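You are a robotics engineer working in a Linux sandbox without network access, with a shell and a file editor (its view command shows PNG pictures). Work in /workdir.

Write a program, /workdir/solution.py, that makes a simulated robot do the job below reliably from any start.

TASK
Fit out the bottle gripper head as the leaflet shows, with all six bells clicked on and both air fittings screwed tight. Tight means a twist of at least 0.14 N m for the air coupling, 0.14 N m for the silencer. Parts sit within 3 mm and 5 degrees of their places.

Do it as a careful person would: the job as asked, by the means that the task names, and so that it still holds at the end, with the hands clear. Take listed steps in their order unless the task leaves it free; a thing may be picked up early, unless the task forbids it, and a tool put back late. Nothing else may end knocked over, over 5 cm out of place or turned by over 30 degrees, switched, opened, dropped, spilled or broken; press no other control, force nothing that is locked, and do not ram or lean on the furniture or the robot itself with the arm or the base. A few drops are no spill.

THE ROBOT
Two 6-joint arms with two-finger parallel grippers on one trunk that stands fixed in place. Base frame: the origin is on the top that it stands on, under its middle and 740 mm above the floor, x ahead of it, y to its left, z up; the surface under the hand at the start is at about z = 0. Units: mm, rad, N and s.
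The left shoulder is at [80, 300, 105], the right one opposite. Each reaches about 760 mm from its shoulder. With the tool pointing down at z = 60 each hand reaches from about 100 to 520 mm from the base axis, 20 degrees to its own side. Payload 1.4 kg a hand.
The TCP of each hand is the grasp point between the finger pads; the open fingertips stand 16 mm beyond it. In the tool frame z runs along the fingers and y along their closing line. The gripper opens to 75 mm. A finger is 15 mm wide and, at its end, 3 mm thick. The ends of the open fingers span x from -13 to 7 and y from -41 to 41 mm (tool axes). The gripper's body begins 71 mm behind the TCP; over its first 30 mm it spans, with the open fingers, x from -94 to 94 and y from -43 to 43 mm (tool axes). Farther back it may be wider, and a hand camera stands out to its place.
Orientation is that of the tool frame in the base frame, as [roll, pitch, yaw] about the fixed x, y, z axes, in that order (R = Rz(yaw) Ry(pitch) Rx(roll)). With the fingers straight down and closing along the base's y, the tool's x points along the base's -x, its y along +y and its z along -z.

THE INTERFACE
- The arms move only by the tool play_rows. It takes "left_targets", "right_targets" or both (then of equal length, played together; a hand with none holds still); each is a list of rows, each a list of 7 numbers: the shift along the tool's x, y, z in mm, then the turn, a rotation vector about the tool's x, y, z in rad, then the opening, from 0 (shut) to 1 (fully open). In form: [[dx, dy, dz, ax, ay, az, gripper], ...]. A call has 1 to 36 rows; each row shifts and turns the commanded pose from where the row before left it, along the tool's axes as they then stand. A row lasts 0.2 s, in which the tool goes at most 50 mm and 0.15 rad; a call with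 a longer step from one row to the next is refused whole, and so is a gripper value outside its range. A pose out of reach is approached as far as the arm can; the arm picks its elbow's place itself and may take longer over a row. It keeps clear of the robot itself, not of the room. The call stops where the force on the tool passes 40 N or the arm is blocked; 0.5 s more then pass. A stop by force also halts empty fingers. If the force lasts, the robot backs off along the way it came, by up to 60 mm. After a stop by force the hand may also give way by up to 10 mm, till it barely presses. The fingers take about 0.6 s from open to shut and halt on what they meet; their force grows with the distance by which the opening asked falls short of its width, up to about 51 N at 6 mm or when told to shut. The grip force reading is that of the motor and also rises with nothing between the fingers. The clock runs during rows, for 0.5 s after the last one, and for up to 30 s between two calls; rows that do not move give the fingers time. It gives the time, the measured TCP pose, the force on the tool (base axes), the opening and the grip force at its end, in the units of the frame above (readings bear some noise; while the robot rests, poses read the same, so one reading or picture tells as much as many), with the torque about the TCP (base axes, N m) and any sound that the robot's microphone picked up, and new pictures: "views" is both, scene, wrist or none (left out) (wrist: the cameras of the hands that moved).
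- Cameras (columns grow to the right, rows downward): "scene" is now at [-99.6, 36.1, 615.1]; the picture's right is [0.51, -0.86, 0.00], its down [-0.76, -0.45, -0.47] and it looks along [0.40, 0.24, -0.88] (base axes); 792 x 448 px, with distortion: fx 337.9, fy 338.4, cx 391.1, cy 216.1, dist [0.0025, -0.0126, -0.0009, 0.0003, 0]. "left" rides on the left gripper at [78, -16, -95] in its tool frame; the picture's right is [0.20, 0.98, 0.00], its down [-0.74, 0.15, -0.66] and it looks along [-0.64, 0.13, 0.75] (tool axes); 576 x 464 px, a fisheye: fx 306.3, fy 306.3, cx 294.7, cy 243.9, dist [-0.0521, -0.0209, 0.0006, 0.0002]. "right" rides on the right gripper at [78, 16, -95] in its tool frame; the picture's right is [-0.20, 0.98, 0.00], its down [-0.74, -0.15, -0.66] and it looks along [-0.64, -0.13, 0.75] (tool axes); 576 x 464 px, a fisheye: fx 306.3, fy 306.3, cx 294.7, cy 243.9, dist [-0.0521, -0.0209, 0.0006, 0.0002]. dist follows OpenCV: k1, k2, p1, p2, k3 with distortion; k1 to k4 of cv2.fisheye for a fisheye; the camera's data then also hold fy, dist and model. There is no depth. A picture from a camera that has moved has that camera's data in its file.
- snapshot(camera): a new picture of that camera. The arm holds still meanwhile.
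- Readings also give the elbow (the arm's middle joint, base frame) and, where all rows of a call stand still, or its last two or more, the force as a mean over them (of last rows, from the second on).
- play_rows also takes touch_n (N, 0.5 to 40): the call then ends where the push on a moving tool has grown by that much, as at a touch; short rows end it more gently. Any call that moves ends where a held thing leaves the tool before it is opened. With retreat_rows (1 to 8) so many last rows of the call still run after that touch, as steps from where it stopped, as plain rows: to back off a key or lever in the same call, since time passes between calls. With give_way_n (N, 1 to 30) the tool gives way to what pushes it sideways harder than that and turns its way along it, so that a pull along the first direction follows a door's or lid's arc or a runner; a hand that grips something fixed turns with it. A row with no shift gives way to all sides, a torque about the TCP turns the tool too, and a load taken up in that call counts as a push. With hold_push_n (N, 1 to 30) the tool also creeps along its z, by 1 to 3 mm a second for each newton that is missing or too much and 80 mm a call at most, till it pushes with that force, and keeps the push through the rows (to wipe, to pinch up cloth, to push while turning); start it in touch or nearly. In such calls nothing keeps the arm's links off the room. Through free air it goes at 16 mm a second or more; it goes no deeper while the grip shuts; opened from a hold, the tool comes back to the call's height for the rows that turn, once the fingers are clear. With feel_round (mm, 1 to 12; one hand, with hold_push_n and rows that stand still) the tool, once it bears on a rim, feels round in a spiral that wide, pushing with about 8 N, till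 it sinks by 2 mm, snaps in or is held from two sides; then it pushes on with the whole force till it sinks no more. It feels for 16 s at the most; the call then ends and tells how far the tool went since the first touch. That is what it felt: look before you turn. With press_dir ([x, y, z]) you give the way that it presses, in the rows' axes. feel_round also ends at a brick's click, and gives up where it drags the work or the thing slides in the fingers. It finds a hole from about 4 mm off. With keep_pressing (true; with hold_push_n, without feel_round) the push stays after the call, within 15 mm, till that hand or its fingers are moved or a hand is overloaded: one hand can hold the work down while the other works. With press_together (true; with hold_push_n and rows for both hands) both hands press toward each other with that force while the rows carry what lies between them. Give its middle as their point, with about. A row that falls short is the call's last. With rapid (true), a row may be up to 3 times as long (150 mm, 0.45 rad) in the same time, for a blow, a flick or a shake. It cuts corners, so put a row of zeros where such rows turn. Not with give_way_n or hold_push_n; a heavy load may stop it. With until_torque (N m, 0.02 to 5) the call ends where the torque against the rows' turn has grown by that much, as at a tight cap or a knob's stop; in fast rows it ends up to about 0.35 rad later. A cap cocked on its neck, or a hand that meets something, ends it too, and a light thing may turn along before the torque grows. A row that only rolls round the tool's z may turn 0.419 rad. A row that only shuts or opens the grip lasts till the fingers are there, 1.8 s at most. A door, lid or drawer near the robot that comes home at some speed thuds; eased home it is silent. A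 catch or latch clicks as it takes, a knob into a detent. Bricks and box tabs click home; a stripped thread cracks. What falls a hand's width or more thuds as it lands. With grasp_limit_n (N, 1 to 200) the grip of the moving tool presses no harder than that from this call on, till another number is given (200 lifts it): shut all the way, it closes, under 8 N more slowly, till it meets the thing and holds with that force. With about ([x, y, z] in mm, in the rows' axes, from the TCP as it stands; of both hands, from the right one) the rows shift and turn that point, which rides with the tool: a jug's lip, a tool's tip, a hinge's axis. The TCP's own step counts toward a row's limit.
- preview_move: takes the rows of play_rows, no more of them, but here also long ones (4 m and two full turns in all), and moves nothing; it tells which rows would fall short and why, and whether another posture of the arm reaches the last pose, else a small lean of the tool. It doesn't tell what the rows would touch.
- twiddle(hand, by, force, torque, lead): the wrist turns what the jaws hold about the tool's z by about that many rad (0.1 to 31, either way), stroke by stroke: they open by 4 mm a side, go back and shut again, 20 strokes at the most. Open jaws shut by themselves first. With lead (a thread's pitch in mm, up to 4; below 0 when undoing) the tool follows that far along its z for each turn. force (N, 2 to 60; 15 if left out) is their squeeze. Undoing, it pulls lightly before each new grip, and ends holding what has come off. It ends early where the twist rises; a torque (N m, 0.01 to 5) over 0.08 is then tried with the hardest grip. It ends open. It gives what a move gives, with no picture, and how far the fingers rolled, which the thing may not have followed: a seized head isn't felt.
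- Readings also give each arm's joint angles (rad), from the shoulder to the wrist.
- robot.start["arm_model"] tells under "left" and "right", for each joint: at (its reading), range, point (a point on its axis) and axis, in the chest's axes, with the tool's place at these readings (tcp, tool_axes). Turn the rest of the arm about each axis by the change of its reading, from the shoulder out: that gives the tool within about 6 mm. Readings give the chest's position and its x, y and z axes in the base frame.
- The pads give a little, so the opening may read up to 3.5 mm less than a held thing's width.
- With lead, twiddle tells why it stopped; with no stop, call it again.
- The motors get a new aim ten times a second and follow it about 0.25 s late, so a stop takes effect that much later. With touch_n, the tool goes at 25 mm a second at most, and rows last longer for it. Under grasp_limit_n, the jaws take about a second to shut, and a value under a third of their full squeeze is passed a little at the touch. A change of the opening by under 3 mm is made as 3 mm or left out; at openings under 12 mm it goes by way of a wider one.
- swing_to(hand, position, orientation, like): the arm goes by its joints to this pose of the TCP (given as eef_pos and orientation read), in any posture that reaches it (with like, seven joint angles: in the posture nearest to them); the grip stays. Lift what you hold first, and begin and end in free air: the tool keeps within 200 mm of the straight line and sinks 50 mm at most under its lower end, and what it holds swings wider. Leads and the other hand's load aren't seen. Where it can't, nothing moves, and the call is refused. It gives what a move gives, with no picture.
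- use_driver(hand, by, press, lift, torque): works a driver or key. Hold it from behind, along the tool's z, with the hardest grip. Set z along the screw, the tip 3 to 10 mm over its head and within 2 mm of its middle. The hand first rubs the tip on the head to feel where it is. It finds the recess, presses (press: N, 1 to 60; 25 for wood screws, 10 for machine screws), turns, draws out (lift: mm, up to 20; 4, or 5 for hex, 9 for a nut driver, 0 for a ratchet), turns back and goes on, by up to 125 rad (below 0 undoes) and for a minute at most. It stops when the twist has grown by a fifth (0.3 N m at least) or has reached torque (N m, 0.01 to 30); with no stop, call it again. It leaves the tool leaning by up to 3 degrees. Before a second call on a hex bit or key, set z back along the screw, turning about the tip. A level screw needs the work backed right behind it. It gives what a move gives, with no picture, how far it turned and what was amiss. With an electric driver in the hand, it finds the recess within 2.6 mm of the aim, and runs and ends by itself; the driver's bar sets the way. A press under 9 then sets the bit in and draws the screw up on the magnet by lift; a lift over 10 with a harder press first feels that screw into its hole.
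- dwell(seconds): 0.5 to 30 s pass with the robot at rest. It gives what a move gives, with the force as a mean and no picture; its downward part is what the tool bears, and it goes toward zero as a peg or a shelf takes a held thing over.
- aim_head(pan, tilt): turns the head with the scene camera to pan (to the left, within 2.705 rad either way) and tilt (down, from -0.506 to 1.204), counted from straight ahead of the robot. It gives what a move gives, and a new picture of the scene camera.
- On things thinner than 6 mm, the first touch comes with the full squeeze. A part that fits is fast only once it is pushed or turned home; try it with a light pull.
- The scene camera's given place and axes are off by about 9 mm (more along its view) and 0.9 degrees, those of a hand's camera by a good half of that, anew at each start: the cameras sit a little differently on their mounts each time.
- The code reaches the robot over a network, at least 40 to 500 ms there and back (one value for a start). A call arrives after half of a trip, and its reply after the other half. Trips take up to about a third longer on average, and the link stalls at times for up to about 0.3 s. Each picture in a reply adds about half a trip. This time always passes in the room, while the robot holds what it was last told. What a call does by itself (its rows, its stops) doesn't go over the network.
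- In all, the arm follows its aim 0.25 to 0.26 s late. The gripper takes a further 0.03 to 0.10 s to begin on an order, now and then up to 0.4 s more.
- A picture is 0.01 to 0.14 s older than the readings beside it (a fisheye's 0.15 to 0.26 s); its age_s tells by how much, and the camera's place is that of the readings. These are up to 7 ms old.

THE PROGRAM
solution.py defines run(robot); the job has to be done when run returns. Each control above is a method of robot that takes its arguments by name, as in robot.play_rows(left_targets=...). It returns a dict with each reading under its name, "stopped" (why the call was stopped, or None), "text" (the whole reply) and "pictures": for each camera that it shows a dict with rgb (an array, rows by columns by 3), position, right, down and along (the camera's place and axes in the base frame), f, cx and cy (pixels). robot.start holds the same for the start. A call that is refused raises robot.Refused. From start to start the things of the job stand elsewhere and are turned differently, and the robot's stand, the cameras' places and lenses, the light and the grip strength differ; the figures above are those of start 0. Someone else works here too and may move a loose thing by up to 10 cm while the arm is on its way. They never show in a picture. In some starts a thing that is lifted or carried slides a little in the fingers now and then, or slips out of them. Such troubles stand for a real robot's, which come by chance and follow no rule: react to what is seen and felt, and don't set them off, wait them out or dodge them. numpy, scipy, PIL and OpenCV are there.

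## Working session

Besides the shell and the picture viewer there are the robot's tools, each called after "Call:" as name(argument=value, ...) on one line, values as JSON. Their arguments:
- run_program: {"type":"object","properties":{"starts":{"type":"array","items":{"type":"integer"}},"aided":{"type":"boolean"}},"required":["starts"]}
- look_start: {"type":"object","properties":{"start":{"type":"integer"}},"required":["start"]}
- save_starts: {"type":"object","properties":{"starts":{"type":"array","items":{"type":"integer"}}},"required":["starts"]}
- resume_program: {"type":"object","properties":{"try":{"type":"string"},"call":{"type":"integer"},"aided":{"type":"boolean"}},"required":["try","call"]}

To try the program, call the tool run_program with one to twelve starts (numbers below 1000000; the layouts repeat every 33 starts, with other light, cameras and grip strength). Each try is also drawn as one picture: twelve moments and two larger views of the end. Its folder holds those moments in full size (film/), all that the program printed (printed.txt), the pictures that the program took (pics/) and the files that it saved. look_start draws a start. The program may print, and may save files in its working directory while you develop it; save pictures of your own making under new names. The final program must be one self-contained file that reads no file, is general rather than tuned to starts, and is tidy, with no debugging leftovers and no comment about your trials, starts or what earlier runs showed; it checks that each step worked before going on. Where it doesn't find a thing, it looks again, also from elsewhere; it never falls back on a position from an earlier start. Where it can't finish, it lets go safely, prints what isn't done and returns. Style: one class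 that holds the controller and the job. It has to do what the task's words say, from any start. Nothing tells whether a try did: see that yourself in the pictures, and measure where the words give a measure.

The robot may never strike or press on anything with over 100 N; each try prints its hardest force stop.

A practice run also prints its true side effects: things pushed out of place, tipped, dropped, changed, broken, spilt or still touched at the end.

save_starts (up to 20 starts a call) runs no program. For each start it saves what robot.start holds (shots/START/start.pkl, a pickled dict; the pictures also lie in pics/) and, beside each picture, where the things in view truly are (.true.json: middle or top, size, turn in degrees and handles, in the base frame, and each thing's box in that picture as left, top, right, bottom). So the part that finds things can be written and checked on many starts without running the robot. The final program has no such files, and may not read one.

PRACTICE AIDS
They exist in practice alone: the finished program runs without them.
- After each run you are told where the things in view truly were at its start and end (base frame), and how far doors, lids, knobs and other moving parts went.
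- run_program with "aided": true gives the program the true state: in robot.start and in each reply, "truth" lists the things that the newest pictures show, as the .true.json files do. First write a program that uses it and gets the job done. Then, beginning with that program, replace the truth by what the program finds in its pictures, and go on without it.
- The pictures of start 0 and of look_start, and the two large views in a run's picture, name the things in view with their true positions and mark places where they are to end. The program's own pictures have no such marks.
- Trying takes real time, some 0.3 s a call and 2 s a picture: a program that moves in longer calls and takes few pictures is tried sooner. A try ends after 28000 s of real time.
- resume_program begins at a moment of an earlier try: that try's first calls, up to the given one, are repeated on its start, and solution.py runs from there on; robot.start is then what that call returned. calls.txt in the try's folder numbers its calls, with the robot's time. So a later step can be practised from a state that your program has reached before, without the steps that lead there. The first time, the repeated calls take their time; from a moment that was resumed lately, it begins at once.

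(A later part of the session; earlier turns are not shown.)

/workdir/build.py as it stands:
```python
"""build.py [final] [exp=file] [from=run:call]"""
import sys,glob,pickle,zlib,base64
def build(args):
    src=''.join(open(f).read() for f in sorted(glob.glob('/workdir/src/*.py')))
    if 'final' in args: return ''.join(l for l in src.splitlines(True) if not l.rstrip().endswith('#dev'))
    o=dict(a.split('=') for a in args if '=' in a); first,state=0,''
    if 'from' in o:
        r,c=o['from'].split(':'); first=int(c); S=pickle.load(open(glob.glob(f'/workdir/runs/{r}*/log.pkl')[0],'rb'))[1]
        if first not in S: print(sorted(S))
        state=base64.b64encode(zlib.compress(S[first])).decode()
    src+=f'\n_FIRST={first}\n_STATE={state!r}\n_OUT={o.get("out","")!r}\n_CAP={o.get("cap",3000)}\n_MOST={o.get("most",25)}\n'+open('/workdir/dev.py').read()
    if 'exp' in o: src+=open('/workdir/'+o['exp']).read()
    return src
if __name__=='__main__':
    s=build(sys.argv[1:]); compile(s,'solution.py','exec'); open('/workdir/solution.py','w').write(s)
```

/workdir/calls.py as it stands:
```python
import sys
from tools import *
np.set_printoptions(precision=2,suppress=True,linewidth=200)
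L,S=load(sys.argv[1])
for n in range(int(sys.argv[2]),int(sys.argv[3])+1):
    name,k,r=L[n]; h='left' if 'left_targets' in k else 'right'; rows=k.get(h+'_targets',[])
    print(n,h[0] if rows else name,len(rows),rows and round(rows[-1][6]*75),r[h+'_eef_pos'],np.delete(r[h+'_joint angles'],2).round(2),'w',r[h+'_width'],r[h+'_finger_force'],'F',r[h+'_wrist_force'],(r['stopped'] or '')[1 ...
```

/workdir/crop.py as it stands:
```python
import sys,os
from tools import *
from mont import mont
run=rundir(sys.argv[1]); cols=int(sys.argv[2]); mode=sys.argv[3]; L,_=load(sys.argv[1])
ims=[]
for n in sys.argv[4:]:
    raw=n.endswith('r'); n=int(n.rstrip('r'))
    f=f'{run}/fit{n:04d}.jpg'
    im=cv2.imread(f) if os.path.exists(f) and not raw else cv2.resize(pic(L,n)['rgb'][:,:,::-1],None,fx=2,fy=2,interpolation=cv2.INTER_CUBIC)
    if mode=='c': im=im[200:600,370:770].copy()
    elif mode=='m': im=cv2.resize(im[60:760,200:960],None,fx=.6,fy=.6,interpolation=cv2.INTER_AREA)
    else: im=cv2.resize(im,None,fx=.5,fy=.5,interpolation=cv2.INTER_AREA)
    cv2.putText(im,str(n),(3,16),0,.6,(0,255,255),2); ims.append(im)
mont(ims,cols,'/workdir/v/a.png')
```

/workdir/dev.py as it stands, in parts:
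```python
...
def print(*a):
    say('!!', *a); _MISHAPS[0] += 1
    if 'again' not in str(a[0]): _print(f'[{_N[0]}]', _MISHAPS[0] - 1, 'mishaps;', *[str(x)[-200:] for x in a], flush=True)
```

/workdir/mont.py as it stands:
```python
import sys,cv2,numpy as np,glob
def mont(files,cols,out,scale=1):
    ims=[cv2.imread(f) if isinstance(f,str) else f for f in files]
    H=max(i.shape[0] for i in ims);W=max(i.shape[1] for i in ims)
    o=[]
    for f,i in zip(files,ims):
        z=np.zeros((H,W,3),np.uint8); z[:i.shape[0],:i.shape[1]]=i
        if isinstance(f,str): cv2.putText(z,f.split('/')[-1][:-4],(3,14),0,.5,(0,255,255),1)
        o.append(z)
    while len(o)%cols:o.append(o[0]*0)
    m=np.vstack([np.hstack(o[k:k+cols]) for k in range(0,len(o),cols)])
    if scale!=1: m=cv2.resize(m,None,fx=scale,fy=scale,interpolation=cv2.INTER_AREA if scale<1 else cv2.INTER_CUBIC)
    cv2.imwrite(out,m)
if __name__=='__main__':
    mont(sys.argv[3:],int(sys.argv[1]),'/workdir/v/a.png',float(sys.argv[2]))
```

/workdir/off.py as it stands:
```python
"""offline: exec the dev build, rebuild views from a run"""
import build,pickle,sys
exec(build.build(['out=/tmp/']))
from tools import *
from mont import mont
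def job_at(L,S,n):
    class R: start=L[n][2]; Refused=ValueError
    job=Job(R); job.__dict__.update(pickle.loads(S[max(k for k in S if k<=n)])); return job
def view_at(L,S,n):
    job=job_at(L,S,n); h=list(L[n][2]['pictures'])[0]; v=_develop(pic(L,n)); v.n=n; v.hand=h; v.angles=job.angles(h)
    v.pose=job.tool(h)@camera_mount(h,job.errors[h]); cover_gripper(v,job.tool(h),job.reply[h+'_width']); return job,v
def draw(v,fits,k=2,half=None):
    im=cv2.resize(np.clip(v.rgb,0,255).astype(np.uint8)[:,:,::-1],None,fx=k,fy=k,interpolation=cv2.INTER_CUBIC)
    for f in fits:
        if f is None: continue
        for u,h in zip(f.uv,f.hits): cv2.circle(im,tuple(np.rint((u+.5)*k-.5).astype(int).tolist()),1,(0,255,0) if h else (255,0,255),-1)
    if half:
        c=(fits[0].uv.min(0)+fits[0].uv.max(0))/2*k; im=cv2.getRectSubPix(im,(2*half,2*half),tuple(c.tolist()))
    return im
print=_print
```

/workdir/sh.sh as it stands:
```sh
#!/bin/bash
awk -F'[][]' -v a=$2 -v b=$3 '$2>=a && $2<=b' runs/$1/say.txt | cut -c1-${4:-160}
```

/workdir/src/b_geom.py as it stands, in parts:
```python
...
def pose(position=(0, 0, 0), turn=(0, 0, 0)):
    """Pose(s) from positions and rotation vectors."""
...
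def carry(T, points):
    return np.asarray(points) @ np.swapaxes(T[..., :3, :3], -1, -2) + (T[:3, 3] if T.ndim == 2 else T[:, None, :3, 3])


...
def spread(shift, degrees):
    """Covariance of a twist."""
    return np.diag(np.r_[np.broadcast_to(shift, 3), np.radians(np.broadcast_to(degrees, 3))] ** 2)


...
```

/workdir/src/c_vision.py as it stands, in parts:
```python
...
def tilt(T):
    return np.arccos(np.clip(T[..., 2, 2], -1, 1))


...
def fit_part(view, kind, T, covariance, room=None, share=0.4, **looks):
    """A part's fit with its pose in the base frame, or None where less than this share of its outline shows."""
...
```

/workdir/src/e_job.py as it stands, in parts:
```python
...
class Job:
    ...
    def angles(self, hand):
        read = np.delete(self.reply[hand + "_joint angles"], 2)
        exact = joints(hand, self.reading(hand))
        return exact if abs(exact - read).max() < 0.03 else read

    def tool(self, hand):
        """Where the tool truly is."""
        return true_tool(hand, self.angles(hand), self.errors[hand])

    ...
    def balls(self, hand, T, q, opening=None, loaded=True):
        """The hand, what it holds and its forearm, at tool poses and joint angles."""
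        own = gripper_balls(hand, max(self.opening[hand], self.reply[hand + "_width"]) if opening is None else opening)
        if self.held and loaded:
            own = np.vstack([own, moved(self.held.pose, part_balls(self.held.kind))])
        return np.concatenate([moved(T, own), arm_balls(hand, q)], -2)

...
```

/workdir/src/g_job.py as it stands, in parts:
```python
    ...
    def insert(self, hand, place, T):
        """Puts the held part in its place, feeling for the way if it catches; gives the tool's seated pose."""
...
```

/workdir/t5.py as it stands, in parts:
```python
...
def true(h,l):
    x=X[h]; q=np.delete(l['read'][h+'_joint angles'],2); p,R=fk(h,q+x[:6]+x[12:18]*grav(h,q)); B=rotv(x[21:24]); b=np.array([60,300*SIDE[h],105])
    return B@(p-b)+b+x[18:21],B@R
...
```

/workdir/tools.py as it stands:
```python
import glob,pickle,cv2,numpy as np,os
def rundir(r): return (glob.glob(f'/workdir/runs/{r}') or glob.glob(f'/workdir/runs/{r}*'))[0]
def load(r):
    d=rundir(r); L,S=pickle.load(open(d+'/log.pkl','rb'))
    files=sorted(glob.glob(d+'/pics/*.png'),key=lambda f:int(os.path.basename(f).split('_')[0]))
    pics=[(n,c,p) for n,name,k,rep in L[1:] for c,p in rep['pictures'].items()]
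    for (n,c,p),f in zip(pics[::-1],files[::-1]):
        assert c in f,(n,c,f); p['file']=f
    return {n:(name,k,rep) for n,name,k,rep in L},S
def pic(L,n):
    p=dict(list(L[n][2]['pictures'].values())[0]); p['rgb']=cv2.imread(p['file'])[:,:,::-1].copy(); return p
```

View /workdir/v/a.png

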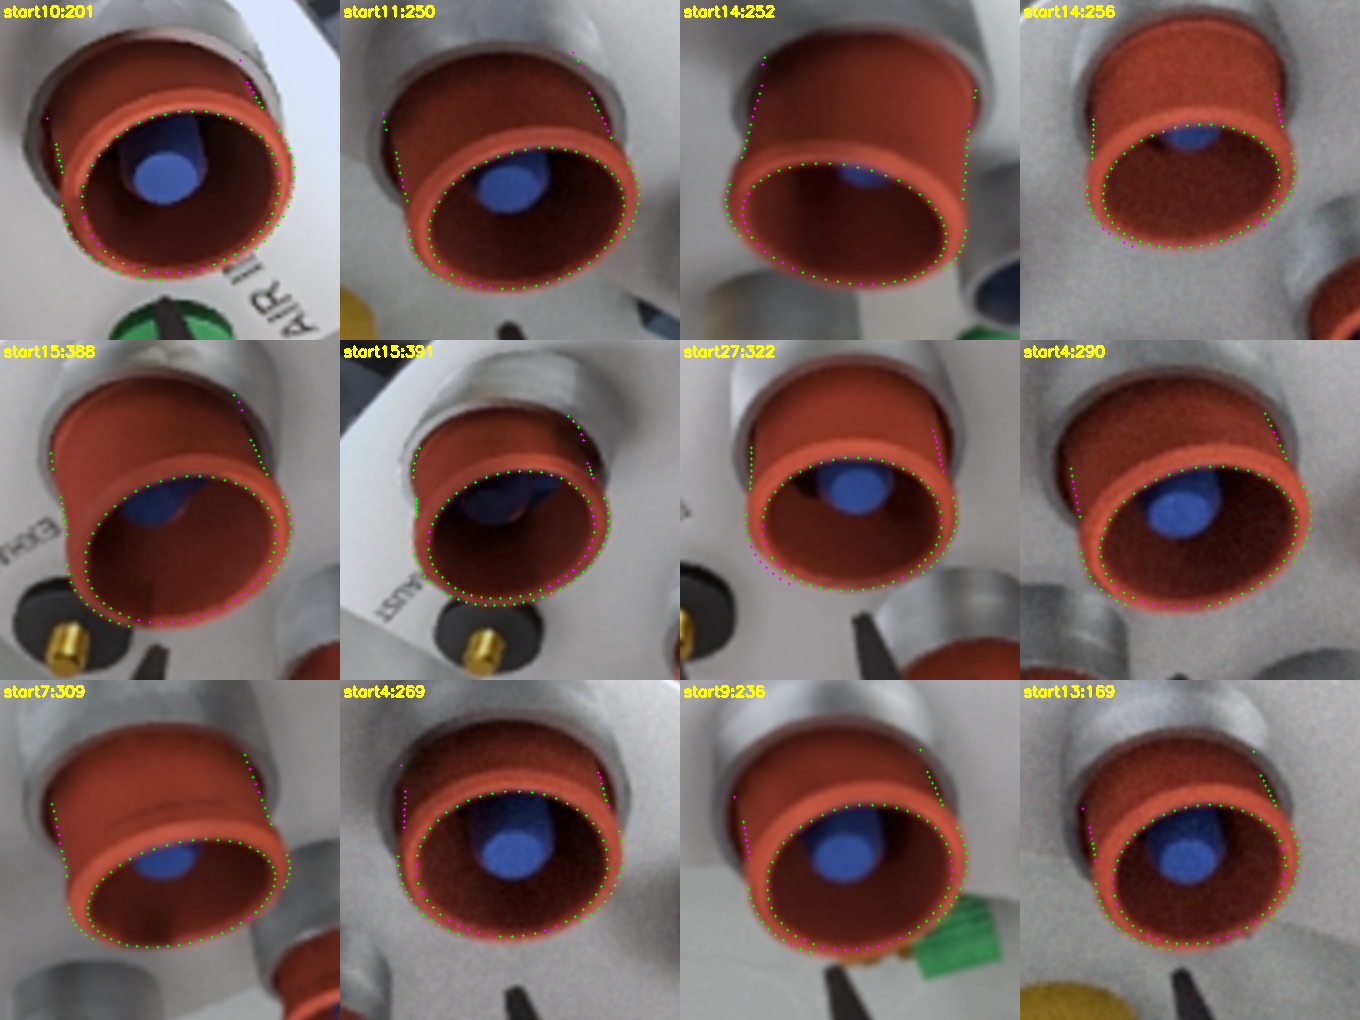

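```bash
cd /workdir; grep -n -E '!!|heard|no plan|stopped' runs/021_start7/say.txt | cut -c1-200; grep -n '786\|785\|787' runs/021_start7/say.txt | cut -c1-200 | head; grep -h 'sits (' runs/021_*/say.txt | wc -l; python3 st2.py bell 018 021; python3 st2.py coupling 021;  python3 st2.py silencer 021
```

```text
95:[260] stopped: stopped in row 4 (right hand): it sank and bears again, or is held from two sides; the commanded pose is now the measured one
100:stopped in row 4 (right hand): it sank and bears again, or is held from two sides; the commanded pose is now the measured one
111:[283] stopped: stopped in row 4 (right hand): it sank and bears again, or is held from two sides; the commanded pose is now the measured one
116:stopped in row 4 (right hand): it sank and bears again, or is held from two sides; the commanded pose is now the measured one
129:[312] !! Trying again: a sleeve does not sit fast in its place
160:[370] !! Trying again: the fingers missed a sleeve
171:[395] !! Trying again: the fingers missed a sleeve
177:[411] !! Trying again: the fingers missed a sleeve
181:[423] !! Trying again: the fingers missed a sleeve
184:[433] stopped: stopped in row 4 (right hand): the force on the tool passed its limit at 40 N (the readings are from after the stop); the commanded pose is now the me
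185:[433] !! Trying again: a move was stopped: stopped in row 4 (right hand): the force on the tool passed its limit at 40 N (the readings are from after the stop); the commanded pose is now the measu
189:[446] !! Trying again: the fingers missed a sleeve
190:[449] stopped: stopped in row 1 (right hand): the force on the tool passed its limit at 40 N (the readings are from after the stop); the commanded pose is now the me
194:[459] !! Trying again: the fingers missed a sleeve
200:[475] !! Trying again: the fingers missed a sleeve
201:[476] !! Traceback (most recent call last):
130
018 60 felt 2
 sits z [-0.1 -0.   0.1  0.1  0.1  0.1  0.1  0.1  0.1  0.2  0.2  0.2  0.2  0.2  0.2  0.2  0.3  0.3  0.3  0.3  0.3  0.3  0.3  0.3  0.3  0.3  0.3  0.3  0.3  0.4  0.4  0.4  0.4  0.4  0.4  0.4  0.4  0.4  0.4
  0.4  0.4  0.4  0.5  0.5  0.5  0.5  0.5  0.5  0.5  0.5  0.5  0.5  0.6  0.6  0.6  0.7  0.7  0.7  0.8  0.8]
   tart1:325 left 29 over [0.4, 0.1, 1.3] low [12.1, 11.7] felt 1 [-0.4, 0.4, 0.3]
   tart6:281 right 29 over [0.1, -0.2, 0.9] low [11.8, 11.7] felt 1 [0.5, -0.8, 0.2]
021 42 felt 0
 sits z [-0.1  0.   0.   0.   0.1  0.1  0.1  0.1  0.2  0.2  0.2  0.2  0.2  0.2  0.2  0.3  0.3  0.3  0.3  0.3  0.3  0.3  0.4  0.4  0.4  0.4  0.4  0.4  0.4  0.4  0.4  0.5  0.5  0.5  0.5  0.6  0.6  0.6  0.6
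  0.7  0.8  1. ]
021 7 felt 1
 sits z [-1.1 -0.7 -0.4 -0.3 -0.3 -0.2 -0. ]
   tart9:558 right 9 over [-1.0, 0.1, -1.2] low [10.3, 10.0, 4.2] felt 1 [-1.0, 0.7, 9.2]
021 7 felt 1
 sits z [-1.  -0.7 -0.6 -0.4 -0.3  0.1  0.5]
   tart9:652 right 9 over [0.5, 0.2, 1.5] low [10.2, 9.9, 3.5] felt 1 [-2.2, 0.7, 9.3]
```

```bash
cd /workdir; ./sh.sh 021_start7 312 476 170; grep -n -A6 'lean [456][0-9]' runs/018_start7/say.txt | cut -c1-170 | head -40
```

```text
[312]   sits (0.72, array([ 0.79,  0.2 ,  4.3 , -1.74,  2.56, -0.  ]))
[312] !! Trying again: a sleeve does not sit fast in its place
[316] search [ 286. -271.   20.] 2.0 {'sleeve': 1}
[317] search [ 336. -320.   20.] 2.0 {'sleeve': 1}
[319] search [ 417. -210.   70.] 2.0 {'sleeve': 1}
[321]   tumbled sleeve None (np.float64(0.5735294117647058), array([ 381.33, -204.36,   43.19]), np.float64(38.41148988428609))
[321] search [1004. -339.   20.] 1.0 {'sleeve': 1}
[321] search [-113.   72.   20.] 1.0 {'sleeve': 1}
[322] search [ 931. -463.   20.] 1.0 {'sleeve': 1}
[322] search [1028. -265.   20.] 1.0 {'sleeve': 1}
[322] search [ 833. -563.   20.] 1.0 {'sleeve': 1}
[324] search [-236.   -3.   20.] 1.0 {'sleeve': 1}
[325] search [-236.   -3.   20.] 1.0 {'sleeve': 1}
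[328] search [132. 421.  20.] 1.0 {'sleeve': 1}
[332] search [1103. -338.   20.] 1.0 {'sleeve': 1}
[332] search [ 955. -389.   20.] 1.0 {'sleeve': 1}
[332] search [ 979. -216.   20.] 1.0 {'sleeve': 1}
[332] search [ 613. -837.   20.] 1.0 {'sleeve': 1}
[335] search [ 138. -371.   20.] 1.0 {'sleeve': 1}
[337] search [ 311. -246.   20.] 2.0 {'sleeve': 1}
[340] search [357. 150.  20.] 1.0 {'sleeve': 1}
[341] search [357. 150.  20.] 1.0 {'sleeve': 1}
[344] search [631. -70.  20.] 1.0 {'sleeve': 1}
[346] search [1030. -413.   20.] 1.0 {'sleeve': 1}
[346] search [ 882. -513.   20.] 1.0 {'sleeve': 1}
[350] search [779. -19.  20.] 1.0 {'sleeve': 1}
[353] search [ 954. -290.   20.] 1.0 {'sleeve': 1}
[355] search [-16. 271.  20.] 1.0 {'sleeve': 1}
[358] search [-63. -26.  20.] 1.0 {'sleeve': 1}
[360] sleeve right cost 38.4 [ 789. -417.    1.] 0 -> [ 417. -439.   34.] lean 60 t 618.5
[364]   pick (0.92, array([-0.55,  2.05,  0.08]))
[370]   grip 22.4 0.1 [-8.4   4.29 -1.92]
[370] !! Trying again: the fingers missed a sleeve
[376] search [ 782. -415.   20.] 2.0 {'sleeve': 1}
[377] search [ 857. -439.   20.] 2.0 {'sleeve': 1}
[379] search [ 783. -514.   20.] 2.0 {'sleeve': 1}
[381] search [ 882. -513.   20.] 2.0 {'sleeve': 1}
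[383] search [ 906. -389.   20.] 2.0 {'sleeve': 1}
[386] search [ 417. -210.   70.] 2.0 {'sleeve': 1}
[389]   tumbled sleeve False (np.float64(1.0), array([ 365.3 , -209.8 ,   43.48]), np.float64(11.985733262182936))
[389] sleeve right cost 2.3 [ 365. -210.   43.] 11 -> [ 388. -443.   42.] lean 3 t 675.0
[392]   pick (0.84, array([-5.51, -3.49, -1.2 ]))
[395]   grip 36.9 59.9 [ 0.75  0.55 -0.26]
[395] !! Trying again: the fingers missed a sleeve
[401] sleeve right cost 44.9 [ 788. -415.    1.] 0 -> [ 418. -441.   36.] lean 61 t 693.5
[404]   pick (0.95, array([5.49, 7.69, 0.92]))
[404] sleeve right cost 2.6 [ 360. -213.   42.] 6 -> [ 391. -442.   40.] lean 4 t 702.2
[408]   pick (0.9, array([-0.14,  1.29, -4.23]))
[411]   grip 36.2 60.1 [-0.84 -0.71  0.25]
[411] !! Trying again: the fingers missed a sleeve
[417] sleeve right cost 6.2 [ 360. -212.   38.] 0 -> [ 391. -444.   39.] lean 0 t 722.6
[420]   pick (0.88, array([ 0.15, -0.92, -0.84]))
[423]   grip 35.8 60.2 [-0.96  0.63  0.41]
[423] !! Trying again: the fingers missed a sleeve
[429] sleeve right cost 51.1 [ 794. -408.    2.] 0 -> [ 417. -439.   33.] lean 61 t 743.5
[432]   pick (0.97, array([-1.38,  2.18, -0.47]))
[433] stopped: stopped in row 4 (right hand): the force on the tool passed its limit at 40 N (the readings are from after the stop); the commanded pose is now the me
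[433] !! Trying again: a move was stopped: stopped in row 4 (right hand): the force on the tool passed its limit at 40 N (the readings are from after the stop); the comma
[439] sleeve right cost 40.3 [ 792. -405.    2.] 0 -> [ 417. -440.   35.] lean 61 t 761.6
[442]   pick (0.98, array([0.11, 0.85, 0.07]))
[446]   grip 21.8 0.0 [ 3.05 -0.72 -0.28]
[446] !! Trying again: the fingers missed a sleeve
[449] stopped: stopped in row 1 (right hand): the force on the tool passed its limit at 40 N (the readings are from after the stop); the commanded pose is now the me
[452] sleeve right cost 7.0 [ 360. -213.   37.] 0 -> [ 390. -443.   40.] lean 0 t 780.7
[455]   pick (0.84, array([-0.95,  2.35, -0.53]))
[459]   grip 36.4 59.8 [0.5  0.37 0.77]
[459] !! Trying again: the fingers missed a sleeve
[465] sleeve right cost 45.5 [ 792. -405.    2.] 0 -> [ 417. -441.   33.] lean 60 t 802.5
[468]   pick (0.93, array([12.18, -6.24, -0.55]))
[468] sleeve right cost 8.3 [ 359. -211.   37.] 0 -> [ 390. -443.   40.] lean 6 t 812.1
[472]   pick (0.85, array([ 0.58, -1.3 ,  1.35]))
[475]   grip 36.4 60.0 [-0.03 -0.52 -0.52]
[475] !! Trying again: the fingers missed a sleeve
[476] !! Traceback (most recent call last):
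[476] cpu 143 wall 1687 sim 828
58:[132] pin right cost 12.6 [ 726. -154.    0.] 0 -> [ 384. -441.   30.] lean 51 t 204.0
59-[136]   pick (0.86, array([-0.02, -2.86,  0.02]))
60-[140]   grip 12.8 60.5 [-1.26  0.49  0.01]
61-[145]   held [0.28, 0.77] [-0.01 -0.24 -0.93  0.21 -7.88 -0.5 ]
62-[147]    down off [ 2.  -1.2  0.4] [-0.3 -0.4  0. ] F [-0.4, 0.1, 2.6] Mz -0.03 w 12.8 60.1  
63-[149] pin right cost -7.0 [ 395. -446.   -0.] 0 -> [-41.26  82.52   0.  ] lean 9 t 230.3
64-[153]   pick (0.96, array([-1.37,  1.56, -0.14]))
```

```bash
cd /workdir; python3 calls.py 021_start7 361 371; python3 calls.py 021_start7 430 449; tail -3 runs/018_start7/say.txt | cut -c1-200; grep -n '!!' runs/018_start7/say.txt | cut -c1-200; rm -f v/a.png; python3 crop.py 021_start7 3 f 364 376 404 432 442 468
```

```text
361 r 36 48 [558.7, -375.9, 235.0] [-0.2   0.34  1.2   0.76  1.55  0.46] w 48.4 0.0 F [-2.2, 1.3, -1.0]  
362 r 5 48 [714.1, -407.5, 181.0] [-0.2   0.8   0.9   0.29  1.55  0.46] w 48.4 0.0 F [-3.6, 1.0, -0.4]  
363 r 4 48 [744.3, -405.8, 101.2] [-0.19  0.97  0.91  0.11  1.55  0.46] w 48.4 0.1 F [-3.7, 0.3, -0.9]  
364 r 1 48 [744.3, -405.7, 101.2] [-0.19  0.97  0.91  0.11  1.55  0.46] w 48.4 0.0 F [-2.7, 0.3, -0.5]  
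365 r 4 48 [780.5, -410.8, 91.1] [-0.18  1.2   0.56  0.17  1.56  0.46] w 48.3 0.0 F [-15.9, 2.2, 14.0]  
366 r 2 48 [771.2, -409.9, 46.1] [-0.18  1.22  0.64  0.16  1.57  0.46] w 48.4 0.1 F [-2.7, 1.6, 3.4]  
367 r 1 48 [771.5, -408.9, 49.3] [-0.18  1.23  0.61  0.19  1.56  0.46] w 48.4 0.0 F [2.8, -0.1, 1.0]  
368 r 1 48 [771.4, -408.9, 51.1] [-0.18  1.22  0.61  0.18  1.56  0.46] w 48.4 0.1 F [4.4, -0.9, -0.4]  
369 r 1 48 [777.3, -408.8, 70.1] [-0.18  1.21  0.6   0.16  1.56  0.46] w 48.4 0.1 F [-2.8, -0.8, 0.3]  
370 r 1 22 [777.0, -409.5, 68.9] [-0.18  1.21  0.6   0.17  1.56  0.46] w 22.4 0.1 F [0.3, -0.8, 0.4]  
371 r 2 22 [776.9, -409.4, 68.8] [-0.18  1.21  0.6   0.17  1.56  0.46] w 22.4 0.0 F [0.5, -0.3, 0.0]  
430 r 11 48 [728.4, -395.5, 183.0] [-0.18  0.87  0.8   0.31  1.51  0.45] w 48.2 0.0 F [-3.4, 1.0, -1.3]  
431 r 4 48 [749.3, -398.5, 105.6] [-0.18  0.98  0.9   0.09  1.51  0.45] w 48.2 0.0 F [-1.0, 0.3, 0.7]  
432 r 1 48 [749.2, -398.5, 105.5] [-0.18  0.98  0.9   0.09  1.51  0.45] w 48.2 0.0 F [-0.5, 0.6, 0.0]  
433 r 4 48 [781.8, -400.6, 80.1] [-0.18  1.2   0.6   0.12  1.51  0.45] w 48.2 0.0 F [-5.0, 1.7, 0.1] (right hand): the force on the tool passed its limit  
434 r 2 48 [781.8, -400.7, 81.1] [-0.18  1.2   0.6   0.13  1.51  0.45] w 48.2 0.0 F [-4.1, 1.3, -0.5]  
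435 r 1 60 [781.1, -400.7, 76.6] [-0.18  1.21  0.6   0.13  1.51  0.45] w 60.2 0.0 F [2.3, -0.5, -0.5]  
436 r 1 60 [781.9, -400.6, 108.3] [-0.18  1.22  0.48  0.23  1.51  0.45] w 60.2 0.1 F [-3.7, -0.2, 0.5]  
437 r 5 60 [742.0, -395.4, 166.7] [-0.18  0.94  0.73  0.3   1.51  0.45] w 60.2 0.0 F [5.2, -0.5, 1.6]  
438 r 1 2 [742.7, -394.9, 178.7] [-0.18  0.93  0.72  0.29  1.51  0.45] w 2.5 0.1 F [2.7, -0.6, 0.4]  
439 r 1 45 [742.3, -395.0, 176.9] [-0.18  0.93  0.73  0.29  1.51  0.45] w 44.8 0.1 F [-0.7, -0.4, -0.5]  
440 r 1 48 [729.8, -393.3, 181.5] [-0.17  0.87  0.8   0.31  1.58  0.46] w 48.8 0.0 F [4.8, -0.1, 2.0]  
441 r 4 48 [749.2, -396.1, 108.0] [-0.16  0.97  0.9   0.1   1.59  0.46] w 48.8 0.1 F [-2.1, 0.7, 0.9]  
442 r 1 48 [749.1, -396.0, 107.9] [-0.16  0.97  0.9   0.1   1.59  0.46] w 48.8 0.1 F [-1.4, 0.1, 0.7]  
443 r 4 48 [784.0, -399.3, 83.1] [-0.16  1.2   0.59  0.13  1.59  0.47] w 48.7 0.1 F [-3.7, 0.4, 2.5]  
444 r 1 48 [775.7, -399.2, 49.5] [-0.16  1.23  0.62  0.16  1.59  0.47] w 48.8 0.0 F [4.7, -1.5, 1.3]  
445 r 1 48 [777.3, -399.3, 60.8] [-0.16  1.22  0.59  0.18  1.58  0.47] w 48.8 0.1 F [-5.2, 2.0, 0.5]  
446 r 1 22 [777.5, -398.2, 59.0] [-0.16  1.23  0.59  0.18  1.58  0.47] w 21.8 0.0 F [2.1, -0.7, 0.0]  
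447 r 2 22 [777.4, -398.2, 58.9] [-0.16  1.23  0.59  0.18  1.58  0.47] w 21.8 0.1 F [3.0, 0.2, -0.1]  
448 r 1 34 [777.3, -397.7, 61.3] [-0.16  1.23  0.58  0.19  1.58  0.47] w 33.8 0.0 F [-3.8, -0.3, -0.5]  
449 r 1 34 [768.5, -397.5, 55.4] [-0.16  1.23  0.53  0.29  1.58  0.47] w 33.8 0.1 F [-2.9, 0.2, -2.2] (right hand): the force on the tool passed its limit  
KeyError: 'cap'

[342] cpu 51 wall 767 sim 488
103:[237] !! Trying again: the fingers missed a sleeve
107:[250] !! Trying again: the fingers missed a sleeve
111:[263] !! Trying again: the fingers missed a sleeve
115:[276] !! Trying again: the fingers missed a sleeve
119:[289] !! Trying again: the fingers missed a sleeve
123:[302] !! Trying again: the fingers missed a sleeve
127:[315] !! Trying again: the fingers missed a sleeve
131:[328] !! Trying again: the fingers missed a sleeve
135:[341] !! Trying again: the fingers missed a sleeve
136:[342] !! Traceback (most recent call last):Traceback (most recent call last):
  File "/workdir/crop.py", line 9, in <module>
    im=cv2.imread(f) if os.path.exists(f) and not raw else cv2.resize(pic(L,n)['rgb'][:,:,::-1],None,fx=2,fy=2,interpolation=cv2.INTER_CUBIC)
                                                                      ~~~^^^^^
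  File "/workdir/tools.py", line 11, in pic
    p=dict(list(L[n][2]['pictures'].values())[0]); p['rgb']=cv2.imread(p['file'])[:,:,::-1].copy(); return p
           ~~~~~~~~~~~~~~~~~~~~~~~~~~~~~~~~~~^^^
IndexError: list index out of range
```

View /workdir/v/a.png

```text
The path /workdir/v/a.png does not exist. Please provide a valid path.
```

```bash
cd /workdir; ./sh.sh 018_start7 225 265 170; rm -f v/a.png; python3 crop.py 021_start7 2 f 364 404 432 442; python3 - <<'E'
import json,glob
f=glob.glob('/workdir/shots/7/pics/*scene*.true.json')+glob.glob('/workdir/shots/7/*scene*.true.json')
print(f)
d=json.load(open(f[0]))
for t in (d if isinstance(d,list) else d.get('things',d)): print(str(t)[:200])
E
```

```text
[227]   sits (0.27, array([ 0.49,  0.11,  9.66, -0.23,  0.76, -0.  ]))
[227]   NOT SEATED? sleeve True
[227] sleeve right cost -6.0 [ 591. -109.   -1.] 0 -> [-41.26 -82.52   0.  ] lean 29 t 331.1
[231]   pick (0.75, array([-0.47,  2.04,  1.32]))
[237]   grip 12.2 60.0 [-0.94  0.72  0.85]
[237] !! Trying again: the fingers missed a sleeve
[240] sleeve right cost -5.6 [ 626. -419.    0.] 0 -> [-41.26 -82.52   0.  ] lean 29 t 350.1
[244]   pick (0.92, array([0.23, 2.41, 0.51]))
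[250]   grip 10.8 60.0 [-2.34  0.8   0.02]
[250] !! Trying again: the fingers missed a sleeve
[253] sleeve right cost -2.0 [ 590. -107.    1.] 0 -> [-41.26 -82.52   0.  ] lean 29 t 371.5
[257]   pick (0.96, array([ 1.91, -0.78,  0.11]))
[263]   grip 10.3 60.4 [-0.81 -0.11  0.79]
[263] !! Trying again: the fingers missed a sleeve
['/workdir/shots/7/pics/000_scene.true.json']
{'name': 'centring pin', 'centre': [680.0, -212.0, 18.0], 'size': [38.0, 38.0, 36.0], 'yaw': 25.0, 'tilt': 0, 'foot_top_z': [0.0, 36.0], 'box': [375, 52, 388, 69]}
{'name': 'rubber sleeve', 'centre': [786.0, -412.0, 17.0], 'size': [38.0, 38.0, 34.0], 'yaw': 66.0, 'tilt': 0, 'foot_top_z': [0.0, 34.0], 'box': [430, 14, 438, 27]}
{'name': 'centring pin', 'centre': [366.0, -328.0, 18.0], 'size': [38.0, 38.0, 36.0], 'yaw': 107.0, 'tilt': 0, 'foot_top_z': [0.0, 36.0], 'box': [456, 126, 472, 144]}
{'name': 'rubber sleeve', 'centre': [532.0, -377.0, 17.0], 'size': [38.0, 38.0, 34.0], 'yaw': -119.0, 'tilt': 0, 'foot_top_z': [0.0, 34.0], 'box': [450, 71, 466, 92]}
{'name': 'centring pin', 'centre': [283.0, -402.0, 18.0], 'size': [38.0, 38.0, 36.0], 'yaw': 178.0, 'tilt': 0, 'foot_top_z': [0.0, 36.0], 'box': [499, 145, 510, 162]}
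{'name': 'rubber sleeve', 'centre': [486.0, -490.0, 17.0], 'size': [38.0, 38.0, 34.0], 'yaw': -32.0, 'tilt': 0, 'foot_top_z': [0.0, 34.0], 'box': [496, 81, 505, 94]}
{'name': 'centring pin', 'centre': [393.0, -494.0, 18.0], 'size': [38.0, 38.0, 36.0], 'yaw': 112.0, 'tilt': 0, 'foot_top_z': [0.0, 36.0]}
{'name': 'rubber sleeve', 'centre': [626.0, -410.0, 17.0], 'size': [38.0, 38.0, 34.0], 'yaw': 38.0, 'tilt': 0, 'foot_top_z': [0.0, 34.0], 'box': [448, 54, 463, 67]}
{'name': 'centring pin', 'centre': [452.0, -49.0, 18.0], 'size': [38.0, 38.0, 36.0], 'yaw': 116.0, 'tilt': 0, 'foot_top_z': [0.0, 36.0], 'box': [335, 126, 351, 144]}
{'name': 'rubber sleeve', 'centre': [593.0, -101.0, 17.0], 'size': [38.0, 38.0, 34.0], 'yaw': 136.0, 'tilt': 0, 'foot_top_z': [0.0, 34.0], 'box': [341, 78, 358, 99]}
{'name': 'centring pin', 'centre': [727.0, -151.0, 18.0], 'size': [38.0, 38.0, 36.0], 'yaw': -163.0, 'tilt': 0, 'foot_top_z': [0.0, 36.0], 'box': [350, 45, 363, 62]}
{'name': 'rubber sleeve', 'centre': [585.0, -321.0, 17.0], 'size': [38.0, 38.0, 34.0], 'yaw': 139.0, 'tilt': 0, 'foot_top_z': [0.0, 34.0], 'box': [423, 66, 432, 83]}
{'name': 'guide bell', 'centre': [129.0, -25.0, 25.0], 'size': [54.0, 54.0, 50.0], 'yaw': -28.0, 'tilt': 0, 'foot_top_z': [0.0, 50.0], 'box': [351, 240, 381, 276]}
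{'name': 'guide bell', 'centre': [270.0, 26.0, 25.0], 'size': [54.0, 54.0, 50.0], 'yaw': -122.0, 'tilt': 0, 'foot_top_z': [0.0, 50.0], 'box': [310, 186, 340, 220]}
{'name': 'guide bell', 'centre': [47.0, 153.0, 25.0], 'size': [54.0, 54.0, 50.0], 'yaw': -156.0, 'tilt': 0, 'foot_top_z': [0.0, 50.0], 'box': [257, 311, 298, 348]}
{'name': 'guide bell', 'centre': [-82.0, -52.0, 25.0], 'size': [54.0, 54.0, 50.0], 'yaw': -73.0, 'tilt': 0, 'foot_top_z': [0.0, 50.0], 'box': [399, 352, 435, 391]}
```

View /workdir/v/a.png

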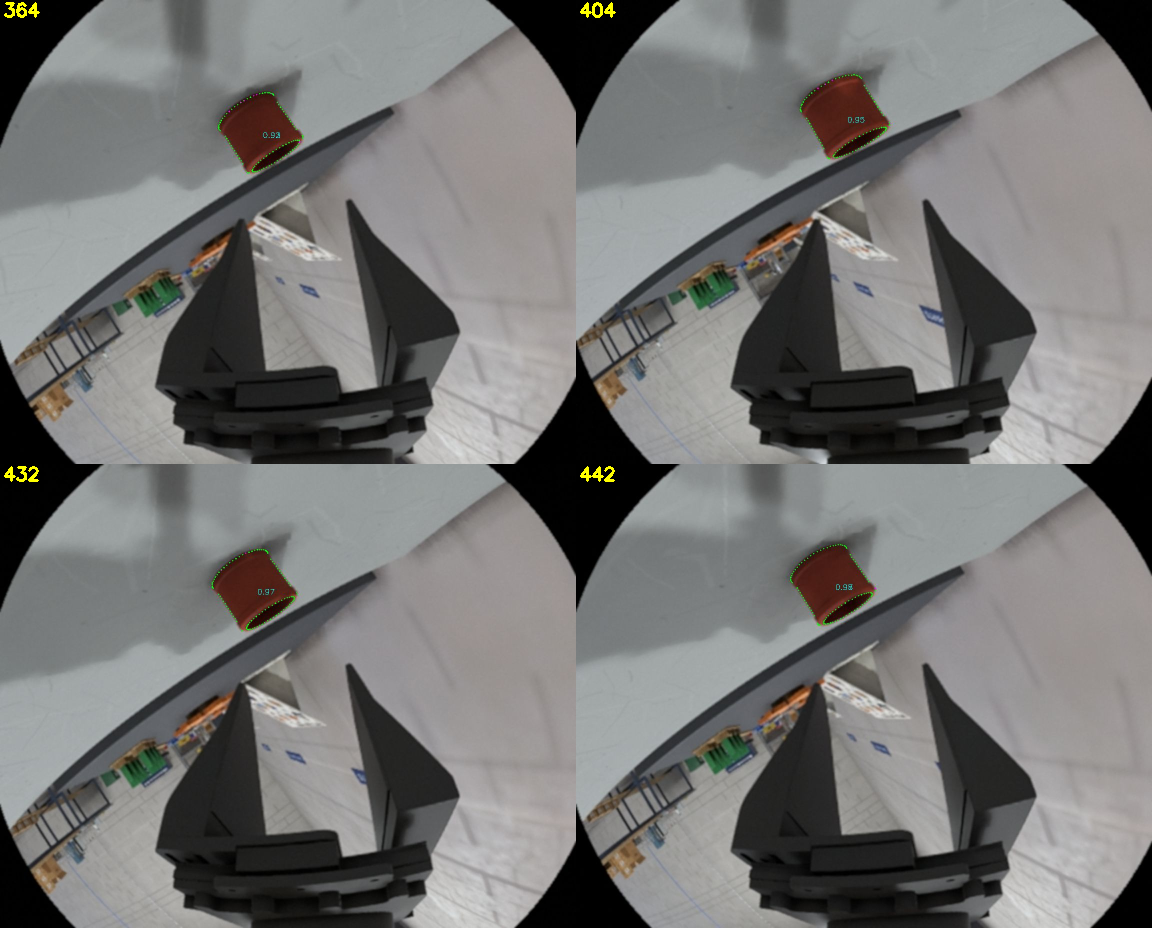

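```bash
cd /workdir; cat > /tmp/k2.py <<'E'
import os; os.chdir('/workdir'); import sys; sys.path.insert(0,'/workdir')
exec(open('off.py').read())
L,S=load('021_start7')
for look,ns in ((364,(365,366,367,368,369,370)),(432,(433,)),(442,(443,444,445,446))):
    job,v=view_at(L,S,look); th=min(job.things,key=lambda t:np.linalg.norm(t.pose[:3,3]-[790,-410,0]))
    f=fit_part(v,'sleeve',th.pose,spread([8,8,6],0.5)); P=f.pose[:3,3]; print('sleeve',P,f.score,np.degrees(tilt(f.pose)))
    for n in ns:
        job.reply=L[n][2]; T=job.tool('right'); w=job.reply['right_width']
        pts=carry(T,[(x,s*max(w,37.5)/2,15) for s in (1,-1) for x in (6,-5)])
        b=job.balls('right',T,job.angles('right'),w); k=np.argmin(np.where(b[:,3]>5,b[:,2]-b[:,3],999))
        print(n,'tips',(pts-P).round(0).tolist(),'lowest',b[k].round(0),round(b[k,2]-b[k,3],1))
E
python3 /tmp/k2.py; cat p1.py; cat runs/021_start7/printed.txt | tail -5; grep -i 'sleeve' runs/021_start7/*.json runs/021_start7/*.txt | grep -v say.txt | head; ls runs/021_start7 | grep -v fit
```

```text
sleeve [ 788.   -415.23    1.17] 0.9369369369369369 0.506916986526638
365 tips [[17.0, 22.0, 64.0], [21.0, 16.0, 73.0], [2.0, -20.0, 45.0], [5.0, -25.0, 54.0]] lowest [ 672. -346.   50.   18.] 31.6
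366 tips [[7.0, 23.0, 19.0], [11.0, 17.0, 27.0], [-11.0, -19.0, 1.0], [-7.0, -24.0, 10.0]] lowest [ 661. -344.   16.   18.] -2.1
367 tips [[6.0, 24.0, 22.0], [11.0, 18.0, 31.0], [-11.0, -18.0, 4.0], [-7.0, -23.0, 13.0]] lowest [ 661. -343.   20.   18.] 2.5
368 tips [[7.0, 24.0, 24.0], [11.0, 18.0, 32.0], [-11.0, -18.0, 6.0], [-7.0, -23.0, 14.0]] lowest [ 661. -343.   22.   18.] 3.8
369 tips [[13.0, 24.0, 43.0], [17.0, 18.0, 52.0], [-3.0, -18.0, 24.0], [1.0, -23.0, 33.0]] lowest [ 668. -343.   34.   18.] 16.0
370 tips [[11.0, 18.0, 40.0], [15.0, 13.0, 48.0], [-2.0, -14.0, 25.0], [2.0, -19.0, 34.0]] lowest [ 668. -344.   33.   18.] 15.0
sleeve [ 792.23 -405.39    1.61] 0.9642857142857143 0.4623683069235133
433 tips [[13.0, 23.0, 53.0], [17.0, 18.0, 62.0], [-0.0, -19.0, 34.0], [4.0, -24.0, 42.0]] lowest [ 670. -341.   39.   18.] 21.2
sleeve [ 792.25 -404.5     1.7 ] 0.9732142857142857 0.34469430981774657
443 tips [[17.0, 22.0, 55.0], [20.0, 17.0, 64.0], [1.0, -20.0, 37.0], [4.0, -25.0, 45.0]] lowest [ 677. -333.   41.   18.] 22.7
444 tips [[7.0, 22.0, 21.0], [11.0, 17.0, 30.0], [-11.0, -19.0, 4.0], [-7.0, -25.0, 12.0]] lowest [ 666. -333.   18.   18.] -0.4
445 tips [[9.0, 23.0, 33.0], [13.0, 17.0, 42.0], [-8.0, -19.0, 15.0], [-4.0, -25.0, 23.0]] lowest [ 668. -333.   27.   18.] 9.2
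446 tips [[7.0, 19.0, 29.0], [11.0, 13.0, 38.0], [-6.0, -13.0, 15.0], [-2.0, -19.0, 24.0]] lowest [ 668. -333.   26.   18.] 7.9
import os; os.environ['OMP_NUM_THREADS']=os.environ['OPENBLAS_NUM_THREADS']='1'
exec(open('off.py').read())
import time
def virtual(job,verbose=False):
    out=[]; t=time.time(); n=0; slow=0
    for kind in PART:
        k=0
        while job.open_places(kind):
            t1=time.time(); p=job.plan(kind); slow=max(slow,time.time()-t1); k+=1; n+=1
            if p is None or k>12:
                out.append(f'STUCK {kind} {[t.pose[:3,3].round().tolist() for t in job.things if t.kind==kind]}'); 
                job.things=[t for t in job.things if t.kind!=kind]
                if kind in LAYERS: job.stages=[LAYERS.index(kind)+1]*6
                else: job.fitted.append(kind)
                break
            job.working=p.hand; th=p.thing; job.things=[t for t in job.things if t is not th]
            lean=int(np.degrees(np.arccos(-p.grip[2,2])))
            if p.place is None:
                rest=p.goal@inverse(p.grip)@th.pose
                if tilt(rest)<.7: rest=pose(rest[:3,3]*[1,1,0])
                job.things.append(Record(kind=th.kind,pose=rest,distance=300,tries=0))
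                if verbose or th.kind in LAYERS or p.cost>30: out.append(f'{th.kind[:2]}{p.hand[0]}{th.pose[:2,3].astype(int).tolist()}>{rest[:2,3].astype(int).tolist()}{"" if standing(rest) else "ly"} l{lean} c{p.cost:.0f}')
            else:
                if kind in PORTS: job.fitted.append(kind)
                else: job.stages[[s is p.place for s in SOCKETS].index(True)]+=1
                if verbose or p.cost>12: out.append(f'{kind[:2]}{p.hand[0]}{th.pose[:2,3].astype(int).tolist()} l{lean} c{p.cost:.0f}')
    return n,round(time.time()-t),round(slow,1),'; '.join(out)
if __name__=='__main__':
  for s in sys.argv[1:]:
    L,S=load(f'015_start{s}'); job=job_at(L,S,max(L)); print(s,*virtual(job),flush=True)
[476] 9 mishaps; on.py", line 1915, in f
    if _LOG[-1][3]['time'] > _CAP or _MISHAPS[0] > _MOST: raise KeyError('cap')
                                                          ^^^^^^^^^^^^^^^^^^^^^
KeyError: 'cap'

calls.txt
film
film.png
log.pkl
pics
printed.txt
say.txt
solution.pygrep: runs/021_start7/*.json: No such file or directory
```

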